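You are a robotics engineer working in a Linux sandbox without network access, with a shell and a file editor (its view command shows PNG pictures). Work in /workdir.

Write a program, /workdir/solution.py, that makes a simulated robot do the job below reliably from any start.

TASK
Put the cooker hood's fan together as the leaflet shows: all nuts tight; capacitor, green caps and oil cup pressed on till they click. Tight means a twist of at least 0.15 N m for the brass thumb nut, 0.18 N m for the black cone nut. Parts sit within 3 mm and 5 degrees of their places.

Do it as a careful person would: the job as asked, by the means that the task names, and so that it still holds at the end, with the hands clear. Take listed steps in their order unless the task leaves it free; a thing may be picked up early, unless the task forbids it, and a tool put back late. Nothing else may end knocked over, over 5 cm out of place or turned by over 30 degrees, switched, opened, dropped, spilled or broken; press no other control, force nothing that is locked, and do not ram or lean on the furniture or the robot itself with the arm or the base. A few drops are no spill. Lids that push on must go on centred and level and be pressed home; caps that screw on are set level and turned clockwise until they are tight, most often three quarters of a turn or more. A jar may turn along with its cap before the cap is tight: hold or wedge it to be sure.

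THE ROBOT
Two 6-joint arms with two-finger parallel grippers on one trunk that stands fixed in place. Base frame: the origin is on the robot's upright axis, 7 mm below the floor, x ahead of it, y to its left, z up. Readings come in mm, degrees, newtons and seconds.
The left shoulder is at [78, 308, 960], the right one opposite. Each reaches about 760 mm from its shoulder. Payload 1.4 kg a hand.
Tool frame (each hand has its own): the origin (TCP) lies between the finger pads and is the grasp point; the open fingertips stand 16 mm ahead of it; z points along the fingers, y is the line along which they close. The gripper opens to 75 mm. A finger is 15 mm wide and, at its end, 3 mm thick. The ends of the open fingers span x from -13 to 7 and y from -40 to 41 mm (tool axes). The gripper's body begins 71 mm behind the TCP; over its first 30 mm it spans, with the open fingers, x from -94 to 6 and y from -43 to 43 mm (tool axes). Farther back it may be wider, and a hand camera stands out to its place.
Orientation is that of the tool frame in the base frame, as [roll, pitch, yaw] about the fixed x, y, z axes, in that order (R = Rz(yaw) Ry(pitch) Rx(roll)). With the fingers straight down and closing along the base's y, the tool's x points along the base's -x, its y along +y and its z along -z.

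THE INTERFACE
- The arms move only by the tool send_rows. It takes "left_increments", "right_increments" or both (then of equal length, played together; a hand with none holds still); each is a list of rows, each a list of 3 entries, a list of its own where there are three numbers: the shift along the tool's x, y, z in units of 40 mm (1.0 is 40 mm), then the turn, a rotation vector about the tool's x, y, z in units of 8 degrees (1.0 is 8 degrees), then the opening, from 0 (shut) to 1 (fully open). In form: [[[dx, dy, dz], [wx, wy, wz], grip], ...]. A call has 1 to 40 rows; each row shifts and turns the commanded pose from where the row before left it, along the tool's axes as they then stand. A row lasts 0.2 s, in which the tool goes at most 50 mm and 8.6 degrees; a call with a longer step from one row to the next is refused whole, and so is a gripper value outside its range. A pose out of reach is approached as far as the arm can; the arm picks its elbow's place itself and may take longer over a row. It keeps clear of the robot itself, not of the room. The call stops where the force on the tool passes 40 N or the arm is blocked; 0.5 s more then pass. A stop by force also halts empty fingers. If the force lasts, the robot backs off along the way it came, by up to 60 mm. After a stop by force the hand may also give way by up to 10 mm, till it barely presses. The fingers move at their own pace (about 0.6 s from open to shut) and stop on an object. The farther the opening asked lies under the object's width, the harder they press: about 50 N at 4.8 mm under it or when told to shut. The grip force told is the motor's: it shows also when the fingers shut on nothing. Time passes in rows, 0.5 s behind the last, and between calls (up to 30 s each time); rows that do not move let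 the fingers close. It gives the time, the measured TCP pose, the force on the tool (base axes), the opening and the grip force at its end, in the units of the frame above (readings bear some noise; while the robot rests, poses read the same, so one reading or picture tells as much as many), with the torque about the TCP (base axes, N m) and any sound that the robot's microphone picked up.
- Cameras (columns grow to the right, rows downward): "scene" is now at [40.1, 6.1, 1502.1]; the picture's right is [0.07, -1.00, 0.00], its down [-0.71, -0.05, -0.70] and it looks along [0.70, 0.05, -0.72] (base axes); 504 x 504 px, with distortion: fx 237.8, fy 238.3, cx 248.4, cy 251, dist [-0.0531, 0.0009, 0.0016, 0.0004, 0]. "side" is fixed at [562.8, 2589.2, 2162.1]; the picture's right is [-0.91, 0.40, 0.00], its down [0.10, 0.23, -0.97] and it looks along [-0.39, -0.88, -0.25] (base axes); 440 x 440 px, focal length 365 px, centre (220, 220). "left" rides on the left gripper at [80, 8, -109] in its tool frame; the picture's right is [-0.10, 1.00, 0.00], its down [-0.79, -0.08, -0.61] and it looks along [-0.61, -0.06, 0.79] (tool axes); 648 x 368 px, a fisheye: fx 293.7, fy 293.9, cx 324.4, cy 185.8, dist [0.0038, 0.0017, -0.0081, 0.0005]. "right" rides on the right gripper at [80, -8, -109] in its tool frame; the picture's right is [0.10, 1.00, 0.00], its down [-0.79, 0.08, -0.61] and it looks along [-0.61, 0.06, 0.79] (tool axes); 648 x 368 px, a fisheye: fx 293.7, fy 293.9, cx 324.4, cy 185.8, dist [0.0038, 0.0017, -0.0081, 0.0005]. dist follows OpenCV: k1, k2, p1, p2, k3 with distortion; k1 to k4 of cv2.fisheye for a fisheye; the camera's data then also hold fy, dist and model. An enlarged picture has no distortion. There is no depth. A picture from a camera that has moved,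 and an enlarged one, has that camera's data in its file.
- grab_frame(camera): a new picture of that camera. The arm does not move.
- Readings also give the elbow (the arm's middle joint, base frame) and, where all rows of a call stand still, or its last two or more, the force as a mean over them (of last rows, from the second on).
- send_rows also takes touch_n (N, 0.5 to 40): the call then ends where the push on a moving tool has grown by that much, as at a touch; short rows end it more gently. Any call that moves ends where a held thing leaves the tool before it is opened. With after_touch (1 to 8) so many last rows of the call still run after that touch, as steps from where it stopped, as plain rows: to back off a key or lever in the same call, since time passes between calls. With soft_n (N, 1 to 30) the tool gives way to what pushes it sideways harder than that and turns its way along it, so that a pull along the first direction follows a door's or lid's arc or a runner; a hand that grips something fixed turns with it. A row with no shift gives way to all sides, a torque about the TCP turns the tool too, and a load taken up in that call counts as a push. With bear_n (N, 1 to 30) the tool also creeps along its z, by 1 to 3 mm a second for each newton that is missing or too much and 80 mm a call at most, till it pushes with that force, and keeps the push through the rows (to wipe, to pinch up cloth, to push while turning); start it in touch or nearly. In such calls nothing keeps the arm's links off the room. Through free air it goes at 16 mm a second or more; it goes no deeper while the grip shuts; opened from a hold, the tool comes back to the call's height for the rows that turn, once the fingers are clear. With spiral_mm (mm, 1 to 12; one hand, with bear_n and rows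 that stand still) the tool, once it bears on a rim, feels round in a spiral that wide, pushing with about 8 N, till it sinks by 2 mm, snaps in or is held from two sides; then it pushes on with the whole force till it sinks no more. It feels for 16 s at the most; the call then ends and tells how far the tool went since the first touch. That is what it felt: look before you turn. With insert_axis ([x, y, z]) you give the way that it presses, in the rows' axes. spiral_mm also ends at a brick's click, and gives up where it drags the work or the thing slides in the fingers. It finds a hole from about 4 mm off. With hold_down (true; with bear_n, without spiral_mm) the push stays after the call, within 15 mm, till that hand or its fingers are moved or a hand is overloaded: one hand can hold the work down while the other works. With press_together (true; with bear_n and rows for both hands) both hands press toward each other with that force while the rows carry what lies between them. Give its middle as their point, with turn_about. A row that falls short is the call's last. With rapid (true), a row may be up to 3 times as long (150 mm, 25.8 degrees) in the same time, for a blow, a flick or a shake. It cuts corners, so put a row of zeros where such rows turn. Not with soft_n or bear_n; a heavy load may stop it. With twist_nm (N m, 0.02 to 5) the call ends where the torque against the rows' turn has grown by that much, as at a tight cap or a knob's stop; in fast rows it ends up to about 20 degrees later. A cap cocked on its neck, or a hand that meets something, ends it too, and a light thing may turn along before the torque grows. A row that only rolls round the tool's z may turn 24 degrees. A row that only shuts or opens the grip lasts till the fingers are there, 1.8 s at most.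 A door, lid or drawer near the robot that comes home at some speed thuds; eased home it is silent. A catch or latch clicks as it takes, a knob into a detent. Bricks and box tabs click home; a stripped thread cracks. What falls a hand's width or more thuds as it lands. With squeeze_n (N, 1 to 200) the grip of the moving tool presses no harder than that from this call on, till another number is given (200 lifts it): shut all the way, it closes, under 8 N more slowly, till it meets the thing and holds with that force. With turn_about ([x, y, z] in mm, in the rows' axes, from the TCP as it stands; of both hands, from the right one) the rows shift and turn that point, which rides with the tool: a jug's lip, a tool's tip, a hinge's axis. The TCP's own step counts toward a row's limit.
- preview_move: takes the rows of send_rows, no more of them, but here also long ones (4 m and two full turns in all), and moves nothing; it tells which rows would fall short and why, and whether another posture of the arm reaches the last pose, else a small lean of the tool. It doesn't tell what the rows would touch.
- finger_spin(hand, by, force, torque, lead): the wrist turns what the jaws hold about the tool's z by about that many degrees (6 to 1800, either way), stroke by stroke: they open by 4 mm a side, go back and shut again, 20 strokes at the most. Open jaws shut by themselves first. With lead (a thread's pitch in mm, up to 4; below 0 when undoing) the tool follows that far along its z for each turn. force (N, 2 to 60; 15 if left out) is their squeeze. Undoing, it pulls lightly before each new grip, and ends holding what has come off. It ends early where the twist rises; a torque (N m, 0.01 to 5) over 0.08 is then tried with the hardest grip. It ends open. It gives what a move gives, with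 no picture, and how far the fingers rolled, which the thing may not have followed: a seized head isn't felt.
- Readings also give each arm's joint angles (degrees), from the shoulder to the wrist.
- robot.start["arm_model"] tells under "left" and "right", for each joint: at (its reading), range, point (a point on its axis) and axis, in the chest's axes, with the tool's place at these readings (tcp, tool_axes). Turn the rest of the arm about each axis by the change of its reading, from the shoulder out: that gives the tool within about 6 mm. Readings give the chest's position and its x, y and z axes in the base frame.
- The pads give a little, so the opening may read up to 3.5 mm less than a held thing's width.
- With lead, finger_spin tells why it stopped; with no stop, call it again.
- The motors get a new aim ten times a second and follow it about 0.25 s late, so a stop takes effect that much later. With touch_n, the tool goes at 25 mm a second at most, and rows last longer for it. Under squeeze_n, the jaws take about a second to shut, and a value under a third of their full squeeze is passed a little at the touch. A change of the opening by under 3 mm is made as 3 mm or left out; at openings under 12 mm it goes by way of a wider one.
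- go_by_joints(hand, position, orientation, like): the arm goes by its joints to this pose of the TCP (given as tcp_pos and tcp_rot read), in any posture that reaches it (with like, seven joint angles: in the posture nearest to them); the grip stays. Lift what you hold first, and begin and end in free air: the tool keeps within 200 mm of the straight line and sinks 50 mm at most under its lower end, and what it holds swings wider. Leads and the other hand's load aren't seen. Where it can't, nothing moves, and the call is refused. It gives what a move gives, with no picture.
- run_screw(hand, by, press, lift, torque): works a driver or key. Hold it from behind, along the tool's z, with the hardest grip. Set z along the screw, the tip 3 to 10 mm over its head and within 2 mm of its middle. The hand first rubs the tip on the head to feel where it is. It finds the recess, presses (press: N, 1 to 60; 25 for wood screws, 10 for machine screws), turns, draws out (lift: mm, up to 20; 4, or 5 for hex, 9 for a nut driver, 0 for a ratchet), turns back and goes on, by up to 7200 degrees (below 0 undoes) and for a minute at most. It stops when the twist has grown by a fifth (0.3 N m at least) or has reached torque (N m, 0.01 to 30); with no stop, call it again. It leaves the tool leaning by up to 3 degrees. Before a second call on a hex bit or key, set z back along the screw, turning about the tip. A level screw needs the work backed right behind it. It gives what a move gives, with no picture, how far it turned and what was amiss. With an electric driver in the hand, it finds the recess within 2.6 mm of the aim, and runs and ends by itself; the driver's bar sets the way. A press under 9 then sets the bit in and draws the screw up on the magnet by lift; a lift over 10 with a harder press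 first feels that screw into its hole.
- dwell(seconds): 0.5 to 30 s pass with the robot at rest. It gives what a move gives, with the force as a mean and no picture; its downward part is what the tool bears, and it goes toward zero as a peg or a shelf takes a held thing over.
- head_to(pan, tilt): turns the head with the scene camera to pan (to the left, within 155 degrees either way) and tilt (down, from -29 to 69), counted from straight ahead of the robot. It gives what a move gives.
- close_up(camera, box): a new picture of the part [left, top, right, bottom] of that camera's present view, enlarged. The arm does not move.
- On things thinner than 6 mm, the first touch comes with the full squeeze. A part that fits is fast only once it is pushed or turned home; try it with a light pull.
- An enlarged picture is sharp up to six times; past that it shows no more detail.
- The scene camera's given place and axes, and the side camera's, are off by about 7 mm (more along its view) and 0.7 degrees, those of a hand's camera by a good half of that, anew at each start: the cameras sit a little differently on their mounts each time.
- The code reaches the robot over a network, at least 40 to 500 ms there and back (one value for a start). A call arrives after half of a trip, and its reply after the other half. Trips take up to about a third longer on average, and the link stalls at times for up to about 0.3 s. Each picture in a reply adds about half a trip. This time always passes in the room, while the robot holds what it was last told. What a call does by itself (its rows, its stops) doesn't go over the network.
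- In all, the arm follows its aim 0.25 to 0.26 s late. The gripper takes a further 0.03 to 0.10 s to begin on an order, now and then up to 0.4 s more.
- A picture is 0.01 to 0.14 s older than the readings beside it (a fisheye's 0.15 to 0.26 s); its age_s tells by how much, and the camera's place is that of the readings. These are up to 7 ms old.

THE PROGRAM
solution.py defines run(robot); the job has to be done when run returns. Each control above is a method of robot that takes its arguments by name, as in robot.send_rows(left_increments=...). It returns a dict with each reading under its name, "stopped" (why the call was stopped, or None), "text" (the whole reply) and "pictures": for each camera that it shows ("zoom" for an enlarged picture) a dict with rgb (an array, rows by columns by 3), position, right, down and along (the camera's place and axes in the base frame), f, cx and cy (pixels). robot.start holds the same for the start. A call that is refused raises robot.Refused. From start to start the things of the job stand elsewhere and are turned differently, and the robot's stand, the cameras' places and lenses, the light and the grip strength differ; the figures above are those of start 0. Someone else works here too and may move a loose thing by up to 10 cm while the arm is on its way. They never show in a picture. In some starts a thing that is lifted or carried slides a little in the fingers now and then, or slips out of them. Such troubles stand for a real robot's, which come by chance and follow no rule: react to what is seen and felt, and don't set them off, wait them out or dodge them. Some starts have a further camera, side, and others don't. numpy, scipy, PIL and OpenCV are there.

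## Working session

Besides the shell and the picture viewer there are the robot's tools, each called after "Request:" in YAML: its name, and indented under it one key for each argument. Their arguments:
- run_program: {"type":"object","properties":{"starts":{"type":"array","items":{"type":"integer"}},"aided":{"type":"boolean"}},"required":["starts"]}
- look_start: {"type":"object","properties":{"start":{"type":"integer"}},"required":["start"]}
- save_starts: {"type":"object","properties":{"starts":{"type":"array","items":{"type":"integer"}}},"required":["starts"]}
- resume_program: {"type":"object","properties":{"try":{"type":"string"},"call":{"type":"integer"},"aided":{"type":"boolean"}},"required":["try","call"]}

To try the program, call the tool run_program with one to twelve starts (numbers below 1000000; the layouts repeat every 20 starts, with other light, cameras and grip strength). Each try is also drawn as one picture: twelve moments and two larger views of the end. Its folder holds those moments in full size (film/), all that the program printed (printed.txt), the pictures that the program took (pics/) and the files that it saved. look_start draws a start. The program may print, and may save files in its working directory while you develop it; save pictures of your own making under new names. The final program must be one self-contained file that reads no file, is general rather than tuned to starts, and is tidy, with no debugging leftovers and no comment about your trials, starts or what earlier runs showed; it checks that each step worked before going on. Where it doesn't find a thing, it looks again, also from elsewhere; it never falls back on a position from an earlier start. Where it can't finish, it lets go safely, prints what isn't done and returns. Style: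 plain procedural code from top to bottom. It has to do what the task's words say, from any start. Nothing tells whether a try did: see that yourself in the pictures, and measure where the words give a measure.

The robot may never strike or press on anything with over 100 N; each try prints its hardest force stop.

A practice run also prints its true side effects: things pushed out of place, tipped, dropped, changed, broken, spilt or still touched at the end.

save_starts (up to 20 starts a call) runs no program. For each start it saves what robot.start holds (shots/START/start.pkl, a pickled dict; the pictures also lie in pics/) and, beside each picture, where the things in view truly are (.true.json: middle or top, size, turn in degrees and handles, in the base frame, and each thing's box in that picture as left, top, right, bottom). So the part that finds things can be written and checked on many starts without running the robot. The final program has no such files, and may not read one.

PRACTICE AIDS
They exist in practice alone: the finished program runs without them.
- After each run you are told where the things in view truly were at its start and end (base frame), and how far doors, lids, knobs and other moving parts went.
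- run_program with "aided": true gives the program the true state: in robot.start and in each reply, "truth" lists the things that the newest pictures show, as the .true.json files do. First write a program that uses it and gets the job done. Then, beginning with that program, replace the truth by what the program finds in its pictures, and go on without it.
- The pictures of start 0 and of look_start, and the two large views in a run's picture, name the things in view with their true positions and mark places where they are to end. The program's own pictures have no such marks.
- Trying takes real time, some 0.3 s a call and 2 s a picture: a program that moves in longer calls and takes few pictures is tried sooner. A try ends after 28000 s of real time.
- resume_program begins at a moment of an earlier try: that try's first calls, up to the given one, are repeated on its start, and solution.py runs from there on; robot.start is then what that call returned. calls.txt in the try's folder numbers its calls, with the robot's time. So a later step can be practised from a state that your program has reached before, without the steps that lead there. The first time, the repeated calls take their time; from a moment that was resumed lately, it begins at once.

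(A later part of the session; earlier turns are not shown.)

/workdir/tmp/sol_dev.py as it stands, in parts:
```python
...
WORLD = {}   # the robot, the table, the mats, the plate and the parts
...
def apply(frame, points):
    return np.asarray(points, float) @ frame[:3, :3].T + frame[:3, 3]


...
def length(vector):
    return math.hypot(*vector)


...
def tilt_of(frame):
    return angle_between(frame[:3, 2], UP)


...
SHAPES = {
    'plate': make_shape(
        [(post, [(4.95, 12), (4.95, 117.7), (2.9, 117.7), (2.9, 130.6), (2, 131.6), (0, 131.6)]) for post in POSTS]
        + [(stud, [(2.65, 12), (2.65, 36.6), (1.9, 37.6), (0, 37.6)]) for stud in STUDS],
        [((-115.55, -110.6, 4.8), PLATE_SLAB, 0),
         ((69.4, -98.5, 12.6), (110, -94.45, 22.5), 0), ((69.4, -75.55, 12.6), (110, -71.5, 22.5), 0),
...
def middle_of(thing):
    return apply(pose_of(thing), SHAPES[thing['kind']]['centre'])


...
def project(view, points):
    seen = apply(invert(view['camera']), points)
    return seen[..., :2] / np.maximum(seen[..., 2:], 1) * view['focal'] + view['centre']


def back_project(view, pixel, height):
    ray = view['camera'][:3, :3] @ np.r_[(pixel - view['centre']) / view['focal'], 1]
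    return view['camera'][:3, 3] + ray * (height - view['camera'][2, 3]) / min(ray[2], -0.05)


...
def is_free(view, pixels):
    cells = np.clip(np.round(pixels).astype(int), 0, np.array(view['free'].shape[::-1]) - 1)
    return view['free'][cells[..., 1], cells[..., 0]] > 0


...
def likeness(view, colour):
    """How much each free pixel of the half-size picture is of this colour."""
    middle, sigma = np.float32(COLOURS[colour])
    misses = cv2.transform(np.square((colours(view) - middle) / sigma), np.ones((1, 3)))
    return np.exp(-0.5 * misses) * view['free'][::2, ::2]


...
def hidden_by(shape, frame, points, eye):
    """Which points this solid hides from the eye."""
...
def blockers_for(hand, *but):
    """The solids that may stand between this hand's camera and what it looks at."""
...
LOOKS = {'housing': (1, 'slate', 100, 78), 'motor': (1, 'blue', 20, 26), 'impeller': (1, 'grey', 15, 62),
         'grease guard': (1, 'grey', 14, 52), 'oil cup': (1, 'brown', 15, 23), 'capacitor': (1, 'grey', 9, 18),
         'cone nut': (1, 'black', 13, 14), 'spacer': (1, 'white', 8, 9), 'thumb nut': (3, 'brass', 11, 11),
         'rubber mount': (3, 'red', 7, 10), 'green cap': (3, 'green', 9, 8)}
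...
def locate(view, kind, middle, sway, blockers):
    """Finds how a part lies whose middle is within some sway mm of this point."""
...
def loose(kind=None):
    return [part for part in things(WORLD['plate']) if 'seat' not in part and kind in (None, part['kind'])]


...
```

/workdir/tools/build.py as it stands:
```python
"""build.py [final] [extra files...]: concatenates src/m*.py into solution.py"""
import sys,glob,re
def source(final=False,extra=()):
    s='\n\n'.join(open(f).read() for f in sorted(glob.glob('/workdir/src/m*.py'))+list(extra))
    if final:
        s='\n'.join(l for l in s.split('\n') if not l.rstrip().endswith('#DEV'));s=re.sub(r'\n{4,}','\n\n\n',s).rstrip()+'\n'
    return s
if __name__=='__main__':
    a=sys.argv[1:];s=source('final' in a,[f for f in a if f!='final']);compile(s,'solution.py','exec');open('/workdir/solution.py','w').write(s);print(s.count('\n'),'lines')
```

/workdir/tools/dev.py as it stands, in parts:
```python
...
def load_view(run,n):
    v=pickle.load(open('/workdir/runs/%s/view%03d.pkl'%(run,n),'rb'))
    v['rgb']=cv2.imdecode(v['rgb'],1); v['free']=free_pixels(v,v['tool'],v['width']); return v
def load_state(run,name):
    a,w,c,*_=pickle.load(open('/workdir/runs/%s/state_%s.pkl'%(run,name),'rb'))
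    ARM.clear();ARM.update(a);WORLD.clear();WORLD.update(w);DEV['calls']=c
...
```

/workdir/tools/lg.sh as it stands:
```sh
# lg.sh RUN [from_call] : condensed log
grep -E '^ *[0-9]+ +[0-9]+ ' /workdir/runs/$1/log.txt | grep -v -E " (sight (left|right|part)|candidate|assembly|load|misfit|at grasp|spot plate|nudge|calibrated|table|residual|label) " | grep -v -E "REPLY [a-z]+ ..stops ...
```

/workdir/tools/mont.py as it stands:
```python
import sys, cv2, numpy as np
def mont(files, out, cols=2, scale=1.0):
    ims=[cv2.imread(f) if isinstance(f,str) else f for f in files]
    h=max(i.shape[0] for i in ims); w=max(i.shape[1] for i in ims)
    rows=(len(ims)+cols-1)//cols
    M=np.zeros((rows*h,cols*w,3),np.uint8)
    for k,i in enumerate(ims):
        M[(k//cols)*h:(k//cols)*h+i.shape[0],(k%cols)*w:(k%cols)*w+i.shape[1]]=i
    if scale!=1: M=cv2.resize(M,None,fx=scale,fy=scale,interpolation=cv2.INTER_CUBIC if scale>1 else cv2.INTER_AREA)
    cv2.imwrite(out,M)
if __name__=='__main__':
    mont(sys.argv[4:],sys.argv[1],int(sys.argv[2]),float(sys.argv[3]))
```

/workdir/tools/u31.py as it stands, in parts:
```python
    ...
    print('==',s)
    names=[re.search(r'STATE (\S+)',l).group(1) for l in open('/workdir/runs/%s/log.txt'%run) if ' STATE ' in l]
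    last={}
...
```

```bash
cd /workdir && cat src/m8b_seat.py src/m8c_screw.py
```

```text
# ------------------------------------------------------------- seating a part

# The leaflet's steps: the kind, its places on the plate, its height over the table
# when it is home, and its height when it first meets what it goes on.
STEPS = {'capacitor': ([(89.7, -85)], 12, 22.5), 'rubber mount': (STUDS, 12, 37.6), 'motor': ([AXIS], 24, 37.6),
         'thumb nut': (STUDS, 28, 37.6), 'spacer': ([AXIS], 58, 97), 'impeller': ([AXIS], 70, 97),
         'cone nut': ([AXIS], 88, 97), 'housing': ([AXIS], 12, 26.6), 'green cap': (POSTS, 120.7, 131.6),
         'grease guard': ([AXIS], 125.7, 134), 'oil cup': ([AXIS], 153.3, 167.7)}
CLICKING = ('capacitor', 'green cap', 'oil cup')
SCREWED = {'thumb nut': 0.15, 'cone nut': 0.18}      # the twist, in N m, that counts as tight
CENTRED_ON = {'spacer': 'motor', 'impeller': 'motor', 'cone nut': 'motor', 'grease guard': 'housing',
              'oil cup': 'grease guard'}
MATING_RING = {'motor': (62, 0), 'housing': (100, 105), 'grease guard': (49, 0)}    # radius and height


def fitted(kind=None):
    return [part for part in things() if 'seat' in part and kind in (None, part['kind'])]


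def loose(kind=None):
    return [part for part in things(WORLD['plate']) if 'seat' not in part and kind in (None, part['kind'])]


def home_of(kind, place):
    """A part's place in the plate's frame."""
    if kind in CENTRED_ON:
        place = fitted(CENTRED_ON[kind])[0]['seat'][:2, 3]
    return pose(np.eye(3), (*place, STEPS[kind][1]))


def over(seat, height):
    """The pose above a seat at this height over the table."""
    return WORLD['plate']['pose'] @ pose(seat[:3, :3], (*seat[:2, 3], height))


def approach_height(kind, seat):
    """The height at which a part clears all that stands round its place."""
    standing = np.vstack([apply(part.get('seat', np.eye(4)), SHAPES[part['kind']]['skin'])
                          for part in [WORLD['plate']] + fitted()])
    near = np.hypot(*(standing - seat[:3, 3]).T[:2]) < SHAPES[kind]['girth'] + 8
    return standing[near, 2].max() + 16


def placings(hand, kind, home):
    """The cost and the azimuth on the plate of the best way to seat a part in each class of grasp."""
    top = approach_height(kind, home)
    frames = [over(home, height) for height in np.linspace(home[2, 3], top, 3 + int((top - home[2, 3]) / 45))]
    points = obstacles(near=frames[1][:3, 3] + 60 * UP)
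    best = {}
    for grasp in grasps_of(kind, UPRIGHT_TILTS):
        azimuth, tilt, side = grasp
        grip = grasp_pose(kind, grasp)
        cost = posture_cost(hand, [frame @ grip for frame in frames], open_width(kind, grasp) - 3, points, 1.5)
        if cost is not None:
            cost += abs(tilt - 12) * (1 if kind in CLICKING else 0.5)
            key = azimuth % YAW_PERIOD.get(kind, 15), tilt, side
            best[key] = min(best.get(key, (math.inf,)), (cost, azimuth))
    return best


def best_transfer(part, frame, ways):
    """The best hand and grasp with which a part goes from frame straight to its seat, or None."""
    options = []
    for hand in SIDE:
        for cost, grasp in picks(hand, part, frame, {key[1] for key in ways[hand]}):
            key = grasp[0] % YAW_PERIOD.get(part['kind'], 15), *grasp[1:]
            if key in ways[hand]:
                options.append((cost + ways[hand][key][0], hand, grasp, ways[hand][key][1] - grasp[0]))
    return min(options, default=None)


def sight_assembly(hand, view, doubt, *but):
    """Measures where the plate, with all that is on it, lies as this hand sees it."""
    plate = WORLD['plate']
    parts = [part for part in fitted() if part['home'] and all(part is not other for other in but)]
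    model = model_of('plate') + [(SHAPES[part['kind']], part['seat']) for part in parts]
    blockers = blockers_for(hand, plate, *parts)
    found = fit(view, model, plate['pose'], doubt, blockers, widths=(5, 3, 2, 1.3, 1))
    note('assembly', view['n'], found['score'], difference(found['pose'], plate['pose']))  #DEV
    DEV['assembly'] = (model, found['pose'], blockers)  #DEV
    if found['score'] > 0.35:
        plate['pose'], plate['doubt'] = found['pose'], found['doubt']
    return found['score'] > 0.35


def level_plate():
    frame = WORLD['plate']['pose']
    WORLD['plate']['pose'] = pose(rot_z(heading(frame[:3, 0])), (*frame[:2, 3], WORLD['table']))


def sight_widely(hand, *but):
    """A first, wide look at the assembly from a new posture."""
    level_plate()
    top = max([part['seat'][2, 3] for part in fitted()], default=0)
    view = photograph(hand, apply(WORLD['plate']['pose'], (10 + 0.6 * top) * UP), 200)
    seen = sight_assembly(hand, view, spread(2, 2, 1, 0.3, 0.3, 0.5), *but)
    show(view, 'wide', DEV['assembly'])  #DEV
    return seen


def sight_joint(hand, sway=0.4):
    """Looks at the held part and at its place together."""
    view = photograph_load(hand)
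    sight_assembly(hand, view, WORLD['plate']['doubt'] + spread(*[sway] * 3, *[sway / 6] * 3))
    sight_load(hand, view)
    show(view, 'joint', DEV['assembly'], (model_of(ARM[hand]['part']['kind']), tool_now(hand) @ ARM[hand]['hold']))  #DEV


def misfit(hand, seat):
    """The shift that takes the held part's holes to the tips that go into them, and the turn."""
    kind = ARM[hand]['part']['kind']
    ring = pose(np.eye(3), MATING_RING.get(kind, (0, 0))[1] * UP)
    here, goal = tool_now(hand) @ ARM[hand]['hold'] @ ring, over(seat, STEPS[kind][2]) @ ring
    error = difference(goal, here)
    if kind not in YAW_PERIOD:
        error[3:] = vector_of(swing(here[:3, 2], goal[:3, 2]))
    return error


def mating_point(hand):
    """The middle of the held part's holes, in the tool's frame."""
    return apply(ARM[hand]['hold'], MATING_RING.get(ARM[hand]['part']['kind'], (0, 0))[1] * UP)


def shift_load(hand, step, speed=6):
    tool = tool_now(hand)
    return glide(hand, shifted(turned_about(tool, apply(tool, mating_point(hand)), rotation_of(step[3:])), step[:3]), speed)


def aiming_step(hand, seat, offset):
    """By how much a turn of the shoulder joint alone would miss the place, and the joint step that mends it."""
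    kind = ARM[hand]['part']['kind']
    radius = MATING_RING.get(kind, (20,))[0]
    error = misfit(hand, seat)
    gap, hover = -error[2], 2.5 + radius * math.radians(length(error[3:5]) + tilt_of(seat))
    arc = jacobian(hand, ARM[hand]['q'], mating_point(hand))[:3, 1]
    error[:3] -= arc * error[2] / arc[2] - offset
    yaw_lever = radius * (kind in YAW_PERIOD)
    step = correction(hand, error, mating_point(hand), yaw_lever)
    step[1] += (hover - gap) / arc[2]
    step[1] *= not -1.8 < step[1] * arc[2] < 1
    return math.hypot(*error[:2], yaw_lever * math.radians(error[5]), max(0, gap - hover - 2.5)), step


def line_up(hand, seat, offset):
    """Nudges the held part till it hovers in line with its place, as the camera confirms."""
    for look in range(4):
        for _ in range(5):
            miss, step = aiming_step(hand, seat, offset)
            if miss < 0.3 + 0.1 * look:
                break
            nudge(hand, np.clip(step, -2.5, 2.5))
        sight_joint(hand)
        note('lined up', look, aiming_step(hand, seat, offset)[0], misfit(hand, seat))  #DEV
        if aiming_step(hand, seat, offset)[0] < 0.45 + 0.1 * look:
            break


def land(hand, seat, depth):
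    """Lowers the part with the shoulder joint alone, so that the other joints keep their aim."""
    arm = ARM[hand]
    rest, shoulder_joint = at_rest(hand, arm['q']), np.eye(6)[1]
    turn = (misfit(hand, seat)[2] - depth) / jacobian(hand, arm['q'], mating_point(hand))[2, 1] + 0.8
    send(hand, [rest + shoulder_joint * (drag(hand, arm['q'])[1] + turn * t) for t in np.linspace(0, 1, 8)])


def hover_over(hand, seat, offset):
    """Brings the held part square over its place, and tells whether it got there."""
    sight_joint(hand)
    for hover in (30, 8, 8):
        error = misfit(hand, seat)
        if -error[2] > hover + 6 or hover == 8 and (length(error[3:5]) > 1.2 or length(error[:2]) > 4):
            shift_load(hand, error + np.r_[hover * UP + offset, 0, 0, 0], 10)
            if -error[2] > hover + 15:
                sight_widely(hand)
    sight_joint(hand, 0.8)
    if not is_holding(hand) or length(misfit(hand, seat)[3:5]) > 6:
        return False
    line_up(hand, seat, offset)
    return True


def sight_line(hand):
    """The line from the camera to the held part, along which its place is least sure, for each level mm."""
    line = apply(tool_now(hand), mating_point(hand)) - camera_now(hand)[:3, 3]
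    return line / length(line[:2])


def slip_on(hand, seat, offset):
    """Lands the held part on its stud, shaft or rim, and tells whether it went on. Rubber needs a wiggle."""
    if not hover_over(hand, seat, offset):
        return False
    land(hand, seat, 5)
    sight_joint(hand, 1.2)
    rubber = ARM[hand]['part']['kind'] == 'rubber mount'
    if rubber and misfit(hand, seat)[2] < 6.5:
        note('WIGGLE', misfit(hand, seat))  #DEV
        push(hand, *[rot_z(angle) @ (2.5, 0, -3.5) for angle in (0, 90, 180, 270)], -4 * UP)
        sight_joint(hand, 1.2)
    error = misfit(hand, seat)
    note('LANDED', ARM[hand]['part']['kind'], DEV['n'], error, ARM[hand]['force'])  #DEV
    return error[2] > (5 if rubber else 2.5) and length(error[:2]) < 2.8 and length(error[3:5]) < 10


def start_nut(hand, seat, offset):
    """Lands a nut a little short of its thread and slides it on till it drops; tells whether it did."""
    away = sight_line(hand) * (1, 1, 0)
    if not hover_over(hand, seat, offset - 0.5 * away):
        return False
    land(hand, seat, 2)
    push(hand, 2.2 * away - 2 * UP, -2 * UP)
    sight_joint(hand, 1.2)
    error = misfit(hand, seat)[:3]
    error -= sight_line(hand) * np.clip(error @ away, -2.2, 2.2)
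    note('LANDED', ARM[hand]['part']['kind'], DEV['n'], misfit(hand, seat), error, ARM[hand]['force'])  #DEV
    return error[2] > 1 and length(error[:2]) < 1.5


def wedge_in(hand, seat, offset):
    """Dips a corner of the capacitor into its socket, slides it into the socket's corner and rights it there."""
    axes = over(seat, 0)[:3, :2]
    signs = np.where((shoulder(hand) - over(seat, 0)[:3, 3]) @ axes > 0, 1, -1)
    along, across = (axes * signs).T
    leaning = seat @ pose(rotation_of((-8 * signs[1], 5 * signs[0], 0)))
    if not hover_over(hand, leaning, offset - 2.5 * (along + across)):
        return False
    land(hand, leaning, 1)
    push(hand, *[a * along + b * across for a, b in ((2, 2), (3.5, 3.5), (5, 1), (1, 5), (2, 2))])
    sight_joint(hand, 1.2)
    tool, before = tool_now(hand), misfit(hand, seat)
    corner = min(apply(tool @ ARM[hand]['hold'], SHAPES['capacitor']['skin']), key=lambda point: point[2])
    if length(before[:2]) < 3:
        bear_along(hand, turned_about(tool, corner, rotation_of(before[3:])), 1.8 * (along + across) - 2 * UP, 1)
        push(hand, -5 * UP)
        sight_joint(hand, 1.5)
    error = misfit(hand, seat)
    note('LANDED capacitor', DEV['n'], before, error, ARM[hand]['force'])  #DEV
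    return error[2] - before[2] > 2.2 and length(error[:2]) < 3


def engage(hand, seat):
    """Gets the held part started on its place. A miss leaves it at a known height, which tells how far off it was."""
    kind, offset = ARM[hand]['part']['kind'], np.zeros(3)
    start = wedge_in if kind == 'capacitor' else start_nut if kind in SCREWED else slip_on
    for attempt in range(6):
        if start(hand, seat, offset):
            return True
        if not is_holding(hand):
            break
        sunk, line = misfit(hand, seat)[2], sight_line(hand)
        if attempt % 2 or kind == 'capacitor':
            offset = 0.3 * attempt * rot_z(137 * attempt)[:, 0]
        else:
            offset = np.clip((0.7 - sunk) / line[2], -1.8, 1.8) * line * (1, 1, 0)
        rise(hand, max(sunk, 0) + 6, 6)
    return False


def push_home(hand, seat):
    """Lowers the held part to its seat and presses it down, till it clicks if it is to click."""
    kind = ARM[hand]['part']['kind']
    _, home, entry = STEPS[kind]
    shift_load(hand, misfit(hand, seat) * (0, 0, 1, 1, 1, 0) + np.r_[(home - entry) * UP, 0, 0, 0], 5)
    for force in (8, 14, 20, 26, 31) if kind in CLICKING else (5,):
        push(hand, -force * UP)
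        note('bear', force, ARM[hand]['force'], misfit(hand, seat), ARM[hand]['width'])  #DEV
        if WORLD['clicked']:
            break
    relax(hand)


def centre_guard(hand):
    """Eases the guard, by the cup that has clicked onto it, to the plate's axis; returns the cup's seat there."""
    fitted('grease guard')[0].update(seat=pose(np.eye(3), STEPS['grease guard'][1] * UP), home=False)
    _, home, entry = STEPS['oil cup']
    seat = pose(np.eye(3), home * UP)
    for attempt in range(5):
        sight_widely(hand)
        error = misfit(hand, seat) * (1, 1, 1, 0, 0, 0) + (0, 0, home + 1.3 - entry, 0, 0, 0)
        note('CENTRE', error)  #DEV
        if length(error[:2]) < 1.2 + 0.1 * attempt:
            break
        nudge(hand, correction(hand, np.clip(error, -3, 3), mating_point(hand)))
    relax(hand)
    return seat


def sight_seat(hand, part, sway):
    """Measures how a part sits on the assembly, and tells whether it is there at all."""
    kind = part['kind']
    view, blockers = photograph(hand, middle_of(part), 1.1 * SHAPES[kind]['size'] + 20), blockers_for(hand, part)
    sight_assembly(hand, view, WORLD['plate']['doubt'] + spread(*[sway] * 3, *[sway / 5] * 3), part)
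    expected = over(part['goal'], part['seat'][2, 3])
    play = 0.03 * min(SHAPES[kind]['girth'], 30)
    found = fit(view, model_of(kind), expected, spread(play, play, 3, 2, 2, 1), blockers, widths=(7, 4, 2.5, 1.5, 1))
    show(view, 'seat %.2f' % found['score'], DEV['assembly'], (model_of(kind), found['pose'], blockers))  #DEV
    note('SEAT', kind, view['n'], found['score'], (invert(WORLD['plate']['pose']) @ found['pose'])[:3, 3], tilt_of(found['pose']))  #DEV
    if found['score'] > 0.4:
        part['seat'] = invert(WORLD['plate']['pose']) @ found['pose']
    return found['score'] > 0.4


def measure_seat(hand, part):
    return sight_widely(hand, part) and sight_seat(hand, part, 0.1)


def is_centred(part):
    error = difference(part['seat'], part['goal'])
    return length(error[:2]) < 2.4 and length(error[3:]) < 4


def is_home(part):
    return is_centred(part) and part['seat'][2, 3] - part['goal'][2, 3] < 1.6


def leave_on(hand, seat):
    """Presses the held part home, unless it is to be screwed, and lets go if it stayed on; tells whether it did."""
    part = ARM[hand]['part']
    if part['kind'] in SCREWED:
        relax(hand)
    else:
        push_home(hand, seat)
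        sight_joint(hand, 1.5)
        error = misfit(hand, seat)
        note('PUSHED', error)  #DEV
        if not WORLD['clicked'] and (length(error[:2]) > 5 or length(error[3:5]) > 14):
            rise(hand, max(error[2], 0) + 15)
            return False
    if part['kind'] == 'oil cup' and WORLD['clicked']:
        seat = centre_guard(hand)
    let_go(hand, 18 if part['kind'] == 'housing' else 9)
    proud = max((part['pose'] - WORLD['plate']['pose'] @ seat)[2, 3], 0)
    part.update(goal=seat, seat=shifted(seat, proud * UP), home=False)
    rise(hand, 25)
    return True


def put_on(hand, seat):
    """Carries the held part to its seat, puts it on and lets go; tells whether it went on."""
    height = approach_height(ARM[hand]['part']['kind'], seat)
    WORLD['clicked'] = False
    save_state('held%d' % DEV['calls'])  #DEV
    above = joints_for(hand, over(seat, height) @ invert(ARM[hand]['hold']), -3)
    return (above is not None and travel(hand, above) and is_holding(hand) and sight_widely(hand)
            and engage(hand, seat) and leave_on(hand, seat))
# ------------------------------------------------------------------ screwing

def turning_pose(part, height, azimuth, tilt):
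    return over(pose(np.eye(3), part['goal'][:3, 3]), height) @ grasp_pose(part['kind'], (azimuth, tilt, 0))


def widest_stroke(part):
    """The hand, the tilt and the falling azimuths of the longest clear clockwise stroke on a nut."""
    kind = part['kind']
    points, strokes = obstacles(part, near=middle_of(part) + 60 * UP), []
    points = points[points[:, 2] > WORLD['table'] + STEPS[kind][1] + 2]
    for hand, tilt in itertools.product(SIDE, (15, 9, 21, 3, 27, 33, 39)):
        run, roll = [], 0
        for azimuth in range(720, 0, -8):
            tools = [turning_pose(part, STEPS[kind][1] + extra, azimuth, tilt) for extra in (0, 8, 25)]
            if posture_cost(hand, tools, GRIPS[kind][0] + 12, points, 6) is None:
                run = []
                continue
            last, roll = roll, joints_for(hand, tools[0])[5]
            run = run * int(abs(roll - last) < 30) + [azimuth]
            strokes.append((8 * len(run) - 3 * abs(tilt - 15) * min(1, len(run) / 20), hand, tilt, run))
    if not strokes:
        raise RuntimeError('no hand can turn the %s' % kind)
    return max(strokes)[1:]


def sweep(hand, tools, opening, turn, **options):
    """Works the jaws, then takes the tool through these poses by so many degrees a row."""
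    arm = ARM[hand]
    arm['opening'] = opening
    corners = [q for q in (joints_for(hand, tool, -5) for tool in tools[1:]) if q is not None]
    path = paced(hand, [arm['q']] + corners, 40, turn)
    aims = leading_aims(hand, path)
    return send(hand, [arm['aim']] * 2 + aims + [aims[-1], at_rest(hand, path[-1])], squeeze_n=200, **options)


def screw_down(part):
    """Turns a nut clockwise, stroke by stroke, till it is down and its twist stops the hand three times in a row."""
    kind = part['kind']
    width, home = GRIPS[kind][0], STEPS[kind][1]
    hand, tilt, azimuths = widest_stroke(part)
    note('STROKE', hand, tilt, azimuths[0], azimuths[-1])  #DEV
    arm, height, allowance, stops = ARM[hand], part['seat'][2, 3], np.zeros(3), 0
    arm['opening'] = width + 12
    above = joints_for(hand, turning_pose(part, height + 20, azimuths[0], tilt), -5)
    if above is None or not (travel(hand, above) and measure_seat(hand, part)):
        return False
    glide(hand, turning_pose(part, height, azimuths[0], tilt), 8)
    turns = (azimuths[0] - azimuths[-1]) / 360
    for stroke in range(int(16 / turns)):
        if stops or stroke % 4 == 0:
            if not sight_seat(hand, part, 1):
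                break
            height = max(part['seat'][2, 3], home)
            stops *= is_home(part)
        if stops == 3:
            break
        tools = [turning_pose(part, max(height + (azimuth - azimuths[0]) / 360, home), azimuth, tilt)
                 for azimuth in azimuths]
        trim(hand, tools[0], 1.8)
        margin = float(np.interp(stroke * turns, (11.5, 14), (1.45, 1.1)))
        sweep(hand, tools, 0, 2.5 if stops else 7.8, twist_nm=margin * SCREWED[kind])
        note('TURN', stroke, arm['width'], difference(tools[-1], tool_now(hand)), arm['torque'], WORLD['stop'])  #DEV
        stops = stops + 1 if 'torque grew' in WORLD['stop'] and arm['width'] > width - 4 else 0
        reached = min(range(len(tools)), key=lambda i: abs(difference(tools[i], tool_now(hand))[5]))
        height = max(height - turns * reached / len(tools), home)
        back = [turning_pose(part, height, azimuth, tilt) for azimuth in azimuths[max(reached, 1)::-1]]
        sweep(hand, [shifted(tool, allowance * i / len(back)) for i, tool in enumerate(back, 1)], width + 12, 7.8)
        allowance = np.clip(allowance + 0.6 * difference(back[-1], tool_now(hand))[:3], -5, 5)
        note('back', difference(back[-1], tool_now(hand)))  #DEV
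    rise(hand, 25)
    return stops == 3
```

```bash
cd /workdir && cat src/m8d_plate.py; cat tools/dev.py
```

```text
# ------------------------------------------------- pulling the plate within reach

def plate_track(handle, shift):
    """The poses through which the plate goes, turning as it trails, when this point of it is pulled."""
    frames = [WORLD['plate']['pose']]
    for _ in range(3):
        lever = frames[-1][:3, :2] @ handle
        turn = rot_z(math.degrees(np.cross(lever, shift / 3)[2] / (lever @ lever + 125 ** 2)))
        frames.append(shifted(turned_about(frames[-1], frames[-1][:3, 3] + lever, turn), shift / 3))
    return frames[1:]


def in_the_way(frames):
    """The loose parts that the plate would sweep on this track."""
    def is_swept(part, frame, margin):
        points = apply(invert(frame) @ part['pose'], SHAPES[part['kind']]['skin'])
        return (np.abs(points) < PLATE_SLAB + margin)[:, :2].all(axis=1).any()

    return [part for part in loose() if any(is_swept(part, *at) for at in zip(frames, (4, 8, 12)))]


def plate_cost(frame, margin):
    """How badly the plate lies there: too far or too near, askew, or close to a mat or the table's edge."""
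    skin = SHAPES['plate']['skin']
    rim = apply(frame, skin[skin[:, 2] < 5])
    gaps = [(np.abs(apply(invert(mat), rim)) - corner)[:, :2].max(axis=1).min() for mat, corner in WORLD['mats']]
    gaps.append(apply(invert(WORLD['bench']), rim)[:, 0].min() - WORLD['edge'])
    askew = (heading((invert(WORLD['bench']) @ frame)[:3, 0]) + 45) % 90 - 45
    strain = sum(max(0, length((frame[:3, 3] - shoulder(hand))[:2]) - 410) ** 2 for hand in SIDE) / 200
    strain += max(0, 405 - frame[0, 3]) ** 2 / 15
    return strain + sum(max(0, margin - gap) ** 2 for gap in gaps) / 2 + askew ** 2 / 10


def handle_grasp(handle, shift):
    """The best hand and pose of the tool, as low as can be, for a pull on a post or stud; or None."""
    options = []
    for height in (32, 45, 60) if handle in POSTS else (24,):
        point = apply(WORLD['plate']['pose'], (*handle, height))
        others, own = obstacles(WORLD['plate'], *fitted(), near=point), obstacles(near=point)
        for hand, azimuth, tilt in itertools.product(SIDE, AZIMUTHS, UPRIGHT_TILTS):
            axes = rot_z(azimuth) @ rot_y(-tilt) @ FINGERS_DOWN
            tools = [pose(axes, point - axes @ (PAD + back * UP)) for back in (0, 20, 40)]
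            taking = posture_cost(hand, tools, 30, own, 6)
            leaving = taking and posture_cost(hand, [shifted(tool, shift) for tool in tools], 30, others, 6)
            if leaving:
                options.append((taking + leaving + height + 0.3 * abs(tilt - 36), hand, tools[0]))
    return min(options, key=lambda option: option[0])[1:] if options else None


def pull_plate(handle, shift):
    """Slides the plate by one of its posts or studs; tells whether a hand could get at that."""
    plate, grasp = WORLD['plate'], handle_grasp(handle, shift)
    if grasp is None:
        return False
    hand, tool = grasp
    grip, backward = invert(plate['pose']) @ tool, pose(np.eye(3), -40 * UP)
    note('PULL', hand, grip[:3, 3], 180 - tilt_of(tool), shift, difference(plate_track(handle, shift)[-1], plate['pose'])); before = plate['pose']  #DEV
    ARM[hand]['opening'] = 30
    if not travel(hand, joints_for(hand, tool @ backward)):
        return False
    if not sight_widely(hand):
        return search_for_plate(hand)
    glide(hand, plate['pose'] @ grip)
    trim(hand, plate['pose'] @ grip)
    set_jaws(hand, 0)
    start = tool_now(hand)
    bear_along(hand, shifted(start, shift), 5 * unit(shift), 7)
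    relax(hand)
    plate['pose'] = plate_track(handle, (tool_now(hand) - start)[:3, 3] * (1, 1, 0))[-1]
    set_jaws(hand, 30)
    glide(hand, tool_now(hand) @ backward)
    pivot = apply(plate['pose'], (*handle, 0))
    if not find_plate(hand, [turned_about(plate['pose'], pivot, rot_z(yaw)) for yaw in range(-30, 31, 2)], 6):
        search_for_plate(hand)
    note('pulled', difference(plate['pose'], before))  #DEV
    return True


def find_plate(hand, guesses, sway):
    """Looks for the plate within some sway mm of each of these poses."""
    plate = WORLD['plate']
    view = photograph(hand, middle_of(plate), 200 + 4 * sway)
    model = model_of('plate') + [(SHAPES[part['kind']], part['seat']) for part in fitted()]
    blockers, doubt = blockers_for(hand, plate, *fitted()), spread(sway, sway, 1, 0.3, 0.3, 3)
    guesses = sorted([align(view, model, guess, doubt, blockers) for guess in guesses], key=lambda guess: -guess[1])
    fits = [fit(view, model, guess, doubt, blockers, widths=(8, 5, 3.5, 2.5, 1.5, 1)) for guess, _ in guesses[:6]]
    found = max(fits, key=lambda other: other['score'])
    show(view, 'plate %.2f' % found['score'], (model, found['pose'], blockers))  #DEV
    note('find plate', view['n'], found['score'])  #DEV
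    if found['score'] > 0.45:
        plate['pose'] = found['pose']
    return found['score'] > 0.45


def search_for_plate(hand):
    """Looks at the plate from afar, and round its place if it is not there; tells whether it has been moved."""
    plate = WORLD['plate']
    for _ in range(4):
        go_and_look(hand, middle_of(plate), 330, plate, *fitted())
        if sight_widely(hand):
            return False
        frame, steps = plate['pose'], range(-100, 101, 40)
        if find_plate(hand, [frame @ pose(rot_z(yaw), (x, y, 0))
                             for x, y, yaw in itertools.product(steps, steps, range(-30, 31, 5))], 15):
            return True
    raise RuntimeError('the back plate was lost')


def bring_plate():
    """Clears the plate's way and pulls it to where the hands can work on it from above."""
    shifts = [WORLD['bench'][:3, :2] @ (-depth, across) for depth in range(0, 121, 15) for across in range(-24, 25, 8)]
    stuck, barred = [], []
    for _ in range(10):
        level_plate()
        frame = WORLD['plate']['pose']
        pulls = [(plate_cost(frame, 0) - 22, None, None, [])]
        for handle, shift in itertools.product(set(POSTS + STUDS) - set(barred), shifts):
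            if length(shift) > 25 and angle_between(frame[:3, :2] @ handle, shift) < 70:
                track = plate_track(handle, shift)
                parts = in_the_way(track)
                cost = plate_cost(track[-1], 18) + 0.05 * length(shift) + sum(25 + 999 * (id(part) in stuck) for part in parts)
                pulls.append((cost, handle, shift, parts))
        _, handle, shift, parts = min(pulls, key=lambda pull: pull[0])
        if handle is None:
            break
        if parts:
            stuck += [] if move_away(parts[0]) else [id(parts[0])]
        elif not pull_plate(handle, shift):
            barred.append(handle)
"""from dev import *  -> all of the program's modules + helpers to load runs"""
import sys,os,glob,pickle,json
sys.path.insert(0,'/workdir/tools')
from build import source
from mont import mont
open('/workdir/tmp/sol_dev.py','w').write(source())
exec(compile(source(),'/workdir/tmp/sol_dev.py','exec'),globals())
DEV['save']=False; DEV['log']=sys.stdout
def load_view(run,n):
    v=pickle.load(open('/workdir/runs/%s/view%03d.pkl'%(run,n),'rb'))
    v['rgb']=cv2.imdecode(v['rgb'],1); v['free']=free_pixels(v,v['tool'],v['width']); return v
def load_state(run,name):
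    a,w,c,*_=pickle.load(open('/workdir/runs/%s/state_%s.pkl'%(run,name),'rb'))
    ARM.clear();ARM.update(a);WORLD.clear();WORLD.update(w);DEV['calls']=c
def recalibrated(v):
    v['tool']=tool_at(v['hand'],v['q']);v['camera']=v['tool']@camera_mount(v['hand'],ARM[v['hand']]['calibration']);v['free']=free_pixels(v,v['tool'],v['width']);return v
NAMES={'fan back plate':'plate','fan motor':'motor','rubber mount':'rubber mount','white shaft spacer':'spacer','fan impeller':'impeller','fan housing':'housing','grease guard':'grease guard','brass thumb nut':'thumb nut','black cone nut':'cone nut','green push cap':'green cap','black capacitor':'capacitor','brown oil cup':'oil cup'}
def truth(s):
    """true things of start s in the program's own frame: kind, centre, tilt, size"""
    L={}
    for f in glob.glob('/workdir/shots/%d/pics/*.true.json'%s):
        for t in json.load(open(f))['things']:L[t['name'],tuple(t['centre'])]=t
    p=[t for t in L.values() if t['name']=='fan back plate'][0]
    G=WORLD['plate']['pose']@invert(pose(rot_z(p['yaw']),[*p['centre'][:2],p['foot_top_z'][0]]))
    return [(NAMES.get(t['name'],t['name']),apply(G,t['centre']),t['tilt'],t['size']) for t in L.values()]
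```

```bash
cd /workdir && ls runs | tail -14; for s in 122 124 126 127 129 132; do echo == $s; grep -E "CENTRE| weight |nudge" runs/038_start$s/log.txt | awk '/CENTRE/{f=1} f' | head -12 | cut -c1-150; grep -E " weight " runs/038_start$s/log.txt | tail -1 | cut -c1-150; done
```

```text
036_start100
037_start100
038_start122
038_start124
038_start126
038_start127
038_start128
038_start129
038_start131
038_start132
038_start135
038_start136
038_start137
038_start138
== 122
3028 1645 CENTRE [1.71 0.67 0.96 0.   0.   0.  ]
3030 1646 nudge [ 0.    0.02  0.   -0.44  0.25  0.  ] [ 0.   -0.15  0.12 -0.07  0.25  0.03]
3030 1647 CENTRE [1.75 0.62 0.93 0.   0.   0.  ]
3031 1648 nudge [ 0.    0.02  0.   -0.44  0.27  0.  ] [-0.   -0.05  0.06 -0.07  0.02  0.02]
3031 1649 CENTRE [1.77 0.64 0.92 0.   0.   0.  ]
3033 1650 nudge [ 0.    0.02  0.   -0.45  0.27  0.  ] [-0.01 -0.03 -0.01  0.02  0.03  0.1 ]
3033 1651 CENTRE [1.8  0.61 0.9  0.   0.   0.  ]
3035 1652 nudge [ 0.    0.03  0.   -0.45  0.28  0.  ] [-0.02 -0.02  0.02 -0.05 -0.01 -0.06]
3035 1653 CENTRE [1.79 0.58 0.94 0.   0.   0.  ]
3036 1654 nudge [ 0.    0.02  0.   -0.44  0.28  0.  ] [-0.02 -0.07  0.09 -0.08 -0.   -0.06]
2920 1561 weight 1.01 [-0.31 -1.52  0.93 -0.78 -0.01 -0.1 ] [ 0.   -0.45 -0.28 -0.87  0.21 -0.  ]
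== 124
2229 1123 CENTRE [ 1.28 -0.11  1.44  0.    0.    0.  ]
2230 1124 nudge [ 0.   -0.21  0.   -0.22  0.09  0.  ] [ 0.15  0.06 -0.1   0.09  0.03  0.09]
2230 1125 CENTRE [ 0.91 -0.36  1.42  0.    0.    0.  ]
2132 1046 weight 1.29 [-0.   -0.23  0.32 -0.49 -0.02  0.01] [ 0.   -0.37 -0.21 -0.23  0.   -0.  ]
== 126
2741 1175 CENTRE [ 1.42 -1.54  1.26  0.    0.    0.  ]
2744 1176 nudge [ 0.   -0.16  0.    0.1   0.64  0.  ] [ 0.01 -0.03 -0.13  0.32  0.27  0.03]
2744 1177 CENTRE [ 1.22 -0.68  1.01  0.    0.    0.  ]
2746 1178 nudge [ 0.   -0.1   0.   -0.04  0.42  0.  ] [ 0.    0.06 -0.16  0.2   0.41  0.  ]
2746 1179 CENTRE [0.36 0.04 0.74 0.   0.   0.  ]
2635 1108 weight 1.34 [-0.04 -0.67 -0.41  0.21 -0.03  0.07] [ 0.   -0.29 -0.2  -0.33 -0.07 -0.  ]
== 127
2553 1477 CENTRE [-0.03 -0.99  1.28  0.    0.    0.  ]
2482 1414 weight 0.79 [-0.02 -0.51 -0.9  -0.09  0.05 -0.04] [ 0.   -0.41 -0.26 -0.62 -0.05  0.01]
== 129
2056 1014 CENTRE [4.85 1.1  0.17 0.   0.   0.  ]
2058 1015 nudge [ 0.    0.1   0.   -0.71  0.4   0.  ] [ 0.09  0.07 -0.15 -0.25  0.23 -0.01]
2058 1016 CENTRE [ 3.83  0.4  -0.22  0.    0.    0.  ]
2060 1017 nudge [ 0.    0.13  0.   -0.61  0.56  0.  ] [ 0.09  0.03 -0.03 -0.08  0.25 -0.01]
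2060 1018 CENTRE [ 3.27  0.38 -0.37  0.    0.    0.  ]
2061 1019 nudge [ 0.    0.14  0.   -0.61  0.56  0.  ] [ 0.02  0.13 -0.18  0.08 -0.05 -0.02]
2061 1020 CENTRE [ 3.26  0.41 -0.42  0.    0.    0.  ]
2062 1021 nudge [ 0.    0.15  0.   -0.62  0.56  0.  ] [ 0.07  0.07 -0.09  0.02  0.02 -0.04]
2062 1022 CENTRE [ 3.24  0.41 -0.46  0.    0.    0.  ]
2064 1023 nudge [ 0.    0.15  0.   -0.62  0.56  0.  ] [ 0.07  0.13 -0.19  0.09  0.04 -0.05]
1978  956 weight 0.66 [-0.   -0.76 -0.46  0.04  0.02  0.06] [ 0.   -0.42 -0.25 -0.62  0.07 -0.  ]
== 132
2214 1133 CENTRE [3.09 0.86 1.21 0.   0.   0.  ]
2216 1134 nudge [ 0.    0.04  0.   -0.67  0.54  0.  ] [-0.05 -0.05  0.11 -0.11 -0.02  0.08]
2216 1135 CENTRE [3.03 0.8  1.22 0.   0.   0.  ]
2217 1136 nudge [ 0.    0.03  0.   -0.65  0.56  0.  ] [ 0.02  0.06 -0.13 -0.02  0.23  0.21]
2217 1137 CENTRE [2.49 0.58 1.16 0.   0.   0.  ]
2219 1138 nudge [ 0.    0.01  0.   -0.52  0.48  0.  ] [ 0.03 -0.03  0.01  0.05  0.07 -0.  ]
2219 1139 CENTRE [2.49 0.54 1.16 0.   0.   0.  ]
2220 1140 nudge [ 0.    0.01  0.   -0.51  0.49  0.  ] [ 0.08 -0.03 -0.01  0.01  0.3   0.18]
2220 1141 CENTRE [2.22 0.46 1.1  0.   0.   0.  ]
2221 1142 nudge [ 0.   -0.    0.   -0.45  0.44  0.  ] [-0.02  0.05 -0.02 -0.01  0.06  0.27]
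2131 1067 weight 0.8 [ 0.07 -0.51  0.32 -0.31  0.02  0.  ] [ 0.   -0.4  -0.23 -0.44 -0.07  0.02]
```

```bash
cd /workdir && sh tools/lg.sh 038_start128 | awk '/STEP 8/{f=1} f' | head -60; python3 tools/mont.py tmp/m.png 4 0.5 runs/038_start128/v{205,209,218,227,201,210}.jpg
```

```text
647 ==== STEP 8 spacer
650 inspect spacer right 196 0.04 93.16 [2.27 -1.9 0.32]
658 inspect impeller right 200 0.72 0.14 [0.26 2.11 -1.3 ]
660 inspect grease guard right 201 0.36 8.44 [1.5 -0.02 -1.83]
669 inspect spacer left 205 0.33 93.58 [2.69 -0.31 -0.47]
678 inspect spacer right 209 0.59 37.44 [-4.39 -0.44 4.04]
678 PLAN spacer None {'left': 7, 'right': 19} 102.0
678 NO REGRASP spacer {'left': 0, 'right': 10}
680 inspect grease guard right 210 0.46 8.4 [0.67 -0.38 -1.76]
688 inspect grease guard right 214 0.47 11.29 [-5.56 -0.58 3.95]
696 inspect spacer right 218 0.67 30.63 [0.69 7.53 -1.92]
696 PLAN spacer None {'left': 7, 'right': 19} 109.48
696 NO REGRASP spacer {'left': 0, 'right': 9}
698 inspect grease guard right 219 0.39 0.96 [-1.64 -3.2 0.73]
706 inspect grease guard right 223 0.39 1.35 [-0.59 -3.61 1.37]
714 inspect spacer right 227 0.56 31.52 [-4.29 5.21 2.39]
714 PLAN spacer None {'left': 7, 'right': 19} 117.42
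714 NO REGRASP spacer {'left': 0, 'right': 10}
716 inspect grease guard right 228 0.39 0.25 [-0.02 4.62 -8.18]
724 inspect grease guard right 232 0.41 9.58 [0.24 -1.08 -0.25]
732 inspect spacer right 236 0.52 38.94 [-0.2 1.58 1.52]
732 PLAN spacer None {'left': 7, 'right': 19} 124.57
732 NO REGRASP spacer {'left': 0, 'right': 11}
734 inspect grease guard right 237 0.41 0.81 [-7.25 0.91 5.26]
742 inspect grease guard right 241 0.36 0.71 [-0.31 1.9 -3.91]
750 inspect spacer right 245 0.57 35.08 [1.97 -1.15 -1.82]
750 PLAN spacer None {'left': 7, 'right': 19} 131.49
750 NO REGRASP spacer {'left': 0, 'right': 11}
752 inspect spacer right 246 0.57 39.55 [0.47 3.1 0.59]
752 PLAN spacer None {'left': 7, 'right': 19} 134.18
752 NO REGRASP spacer {'left': 0, 'right': 12}
754 inspect spacer right 247 0.58 33.91 [-2.09 -0.78 0.1 ]
754 PLAN spacer None {'left': 7, 'right': 19} 136.71
754 NO REGRASP spacer {'left': 0, 'right': 14}
756 inspect spacer right 248 0.57 30.98 [-0.95 -0.74 0.47]
756 PLAN spacer None {'left': 7, 'right': 19} 139.4
756 NO REGRASP spacer {'left': 0, 'right': 10}
758 inspect grease guard right 249 0.51 8.77 [-5.45 5.18 5.41]
758 PICK right grease guard (225, 18, 0) [495.04 -325.48 745.93]
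766 inspect grease guard right 252 0.43 7.35 [3.16 0.21 -6.48]
768 inspect spacer right 253 0.56 38.84 [0.9 -0.33 0.15]
768 PLAN spacer None {'left': 7, 'right': 19} 144.54
768 NO REGRASP spacer {'left': 0, 'right': 12}
770 inspect grease guard right 254 0.38 9.43 [-1.82 -3.48 3.62]
778 inspect grease guard right 258 0.39 1.36 [-0.85 -2.25 0.81]
786 inspect spacer right 262 0.56 35.24 [2.34 0.85 -2. ]
786 PLAN spacer None {'left': 7, 'right': 19} 151.9
786 NO REGRASP spacer {'left': 0, 'right': 10}
788 inspect grease guard right 263 0.43 8.4 [2.95 0.16 -7.96]
788 PICK right grease guard (225, 18, 0) [497.95 -325.63 738.19]
801 Traceback (most recent call last):
```

View /workdir/tmp/m.png

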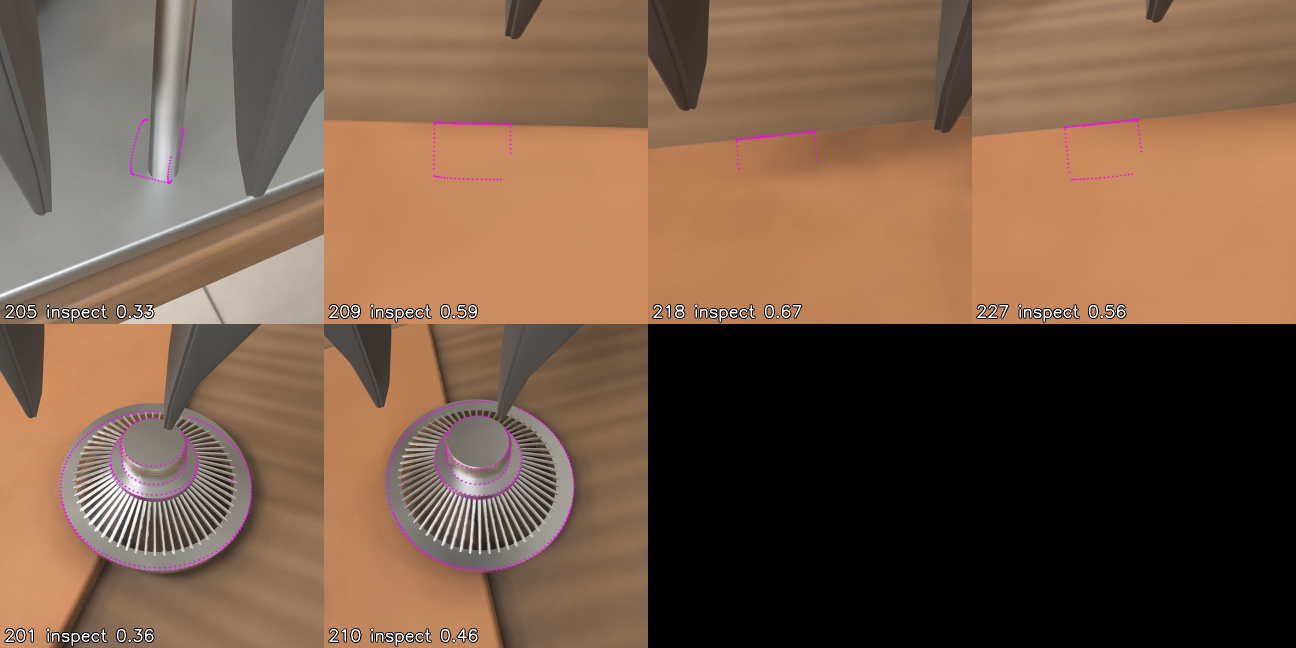

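```bash
cd /workdir && cat > tools/u40.py <<'EOF'
from dev import *
import re
def own_share(view, kind, frame, blockers):
    shape=SHAPES[kind]; eye=view['camera'][:3,3]
    pts=apply(frame, shape['centre']+0.8*(shape['skin']-shape['centre']))
    for s,at in blockers: pts=pts[~hidden_by(s,at,pts,eye)]
    px=project(view,pts); px=px[is_free(view,px)]
    if not len(px): return (0,0,0)
    c,r=(px/2).astype(int).T
    own=likeness(view,LOOKS[kind][1])[r,c]
    g=np.max([likeness(view,n)[r,c] for n in ('wood','yellow','orange')],axis=0)
    return own.mean(), (own>g).mean(), g.mean()
out=[]
for run in sys.argv[1:]:
    state='stock'
    for l in open('/workdir/runs/%s/log.txt'%run):
        m=re.search(r'STATE (\S+)',l)
        if m and not m[1].startswith('held'): state=m[1]
        m=re.search(r' inspect (.*) (left|right) (\d+) ([\d.]+) ([\d.]+)',l)
        if not m: continue
        kind,hand,n,score=m[1],m[2],int(m[3]),float(m[4])
        load_state(run,state); v=load_view(run,n)
        mid=back_project(v,v['centre'],WORLD['table']+8+SHAPES[kind]['centre'][2]*(0.55 if kind=='capacitor' else 1))
        same=[p for p in loose(kind)]
        near=[p for p in same if length(middle_of(p)-mid)<25+SHAPES[kind]['size']/2]
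        if near: mid=middle_of(min(near,key=lambda p:length(middle_of(p)-mid)))
        bl=blockers_for(hand,*same)
        f=locate(v,kind,mid,5,bl)
        print(run[-3:],kind.replace(' ','_'),n,score,'%.2f'%f['score'],'%.0f'%tilt_of(f['pose']),*['%.2f'%x for x in own_share(v,kind,f['pose'],bl)],flush=True)
EOF
cd tools && (python3 u40.py 038_start128 038_start122 038_start124 038_start126 038_start127 > ../tmp/u40a.txt 2>&1 & python3 u40.py 038_start129 038_start131 038_start132 038_start135 038_start136 038_start137 038_start138 > ../tmp/u40b.txt 2>&1; wait); cat ../tmp/u40?.txt | wc -l; python3 - <<'EOF'
import numpy as np,collections
D=collections.defaultdict(list)
for f in 'ab':
    for l in open('/workdir/tmp/u40%s.txt'%f):
        w=l.split()
        if len(w)==9: D[w[1]].append([float(x) for x in w[:1]+w[2:]])
np.set_printoptions(precision=2,suppress=True,linewidth=200)
for k,v in D.items():
    v=np.array(v); t=v[v[:,3]>0.4]
    print(k,len(t),'score',np.percentile(t[:,3],[0,10,50]),'own',np.percentile(t[:,5],[0,10,50]),'share',np.percentile(t[:,6],[0,10,50]),'ground',np.percentile(t[:,7],[50,90,100]))
    for r in v[(v[:,3]<=0.4)|(v[:,6]<0.6)][:5]: print('    ',r)
EOF
```

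```text
250
capacitor 2 score [0.62 0.65 0.77] own [0.   0.05 0.27] share [0.  0.1 0.5] ground [0. 0. 0.]
     [128.    47.     0.82   0.     0.     0.     0.     0.  ]
     [128.    52.     0.91   0.39   0.     0.     0.     0.86]
     [128.    57.     0.85   0.28   3.     0.2    0.33   0.59]
     [122.    49.     0.8    0.12   4.     0.     0.     0.88]
     [122.    54.     0.88   0.3   95.     0.03   0.1    0.71]
rubber_mount 5 score [0.42 0.42 0.71] own [0. 0. 0.] share [0. 0. 0.] ground [0.14 0.74 0.84]
     [128.    71.     0.93   0.     0.     0.     0.     0.  ]
     [128.    86.     0.84   0.     0.     0.     0.     0.  ]
     [128.    99.     0.91   0.42  25.     0.     0.     0.59]
     [122.    73.     0.75   0.     0.     0.     0.     0.  ]
     [122.   104.     0.7    0.1   14.     0.     0.     0.91]
motor 4 score [0.71 0.71 0.72] own [0.17 0.18 0.19] share [0.89 0.89 0.91] ground [0.05 0.05 0.05]
     [128.   113.     0.71   0.2    7.     0.     0.29   0.49]
     [122.   153.     0.69   0.18   0.     0.     0.19   0.63]
     [124.   129.     0.73   0.12   0.     0.01   1.     0.  ]
     [127.   204.     0.7    0.3    0.     0.     0.79   0.02]
     [132.   148.     0.71   0.31   3.     0.     0.27   0.43]Traceback (most recent call last):
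  File "<stdin>", line 10, in <module>
    return _quantile_unchecked(
        a, q, axis, out, overwrite_input, method, keepdims, weights)
    return _ureduce(a,
                    func=_quantile_ureduce_func,
    ...<5 lines>...
                    overwrite_input=overwrite_input,
                    method=method)
    r = func(a, **kwargs)
    result = _quantile(arr,
                       quantiles=q,
    ...<2 lines>...
                       out=out,
                       weights=wgt)
    slices_having_nans = np.isnan(arr[-1, ...])
                                  ~~~^^^^^^^^^
IndexError: index -1 is out of bounds for axis 0 with size 0
```

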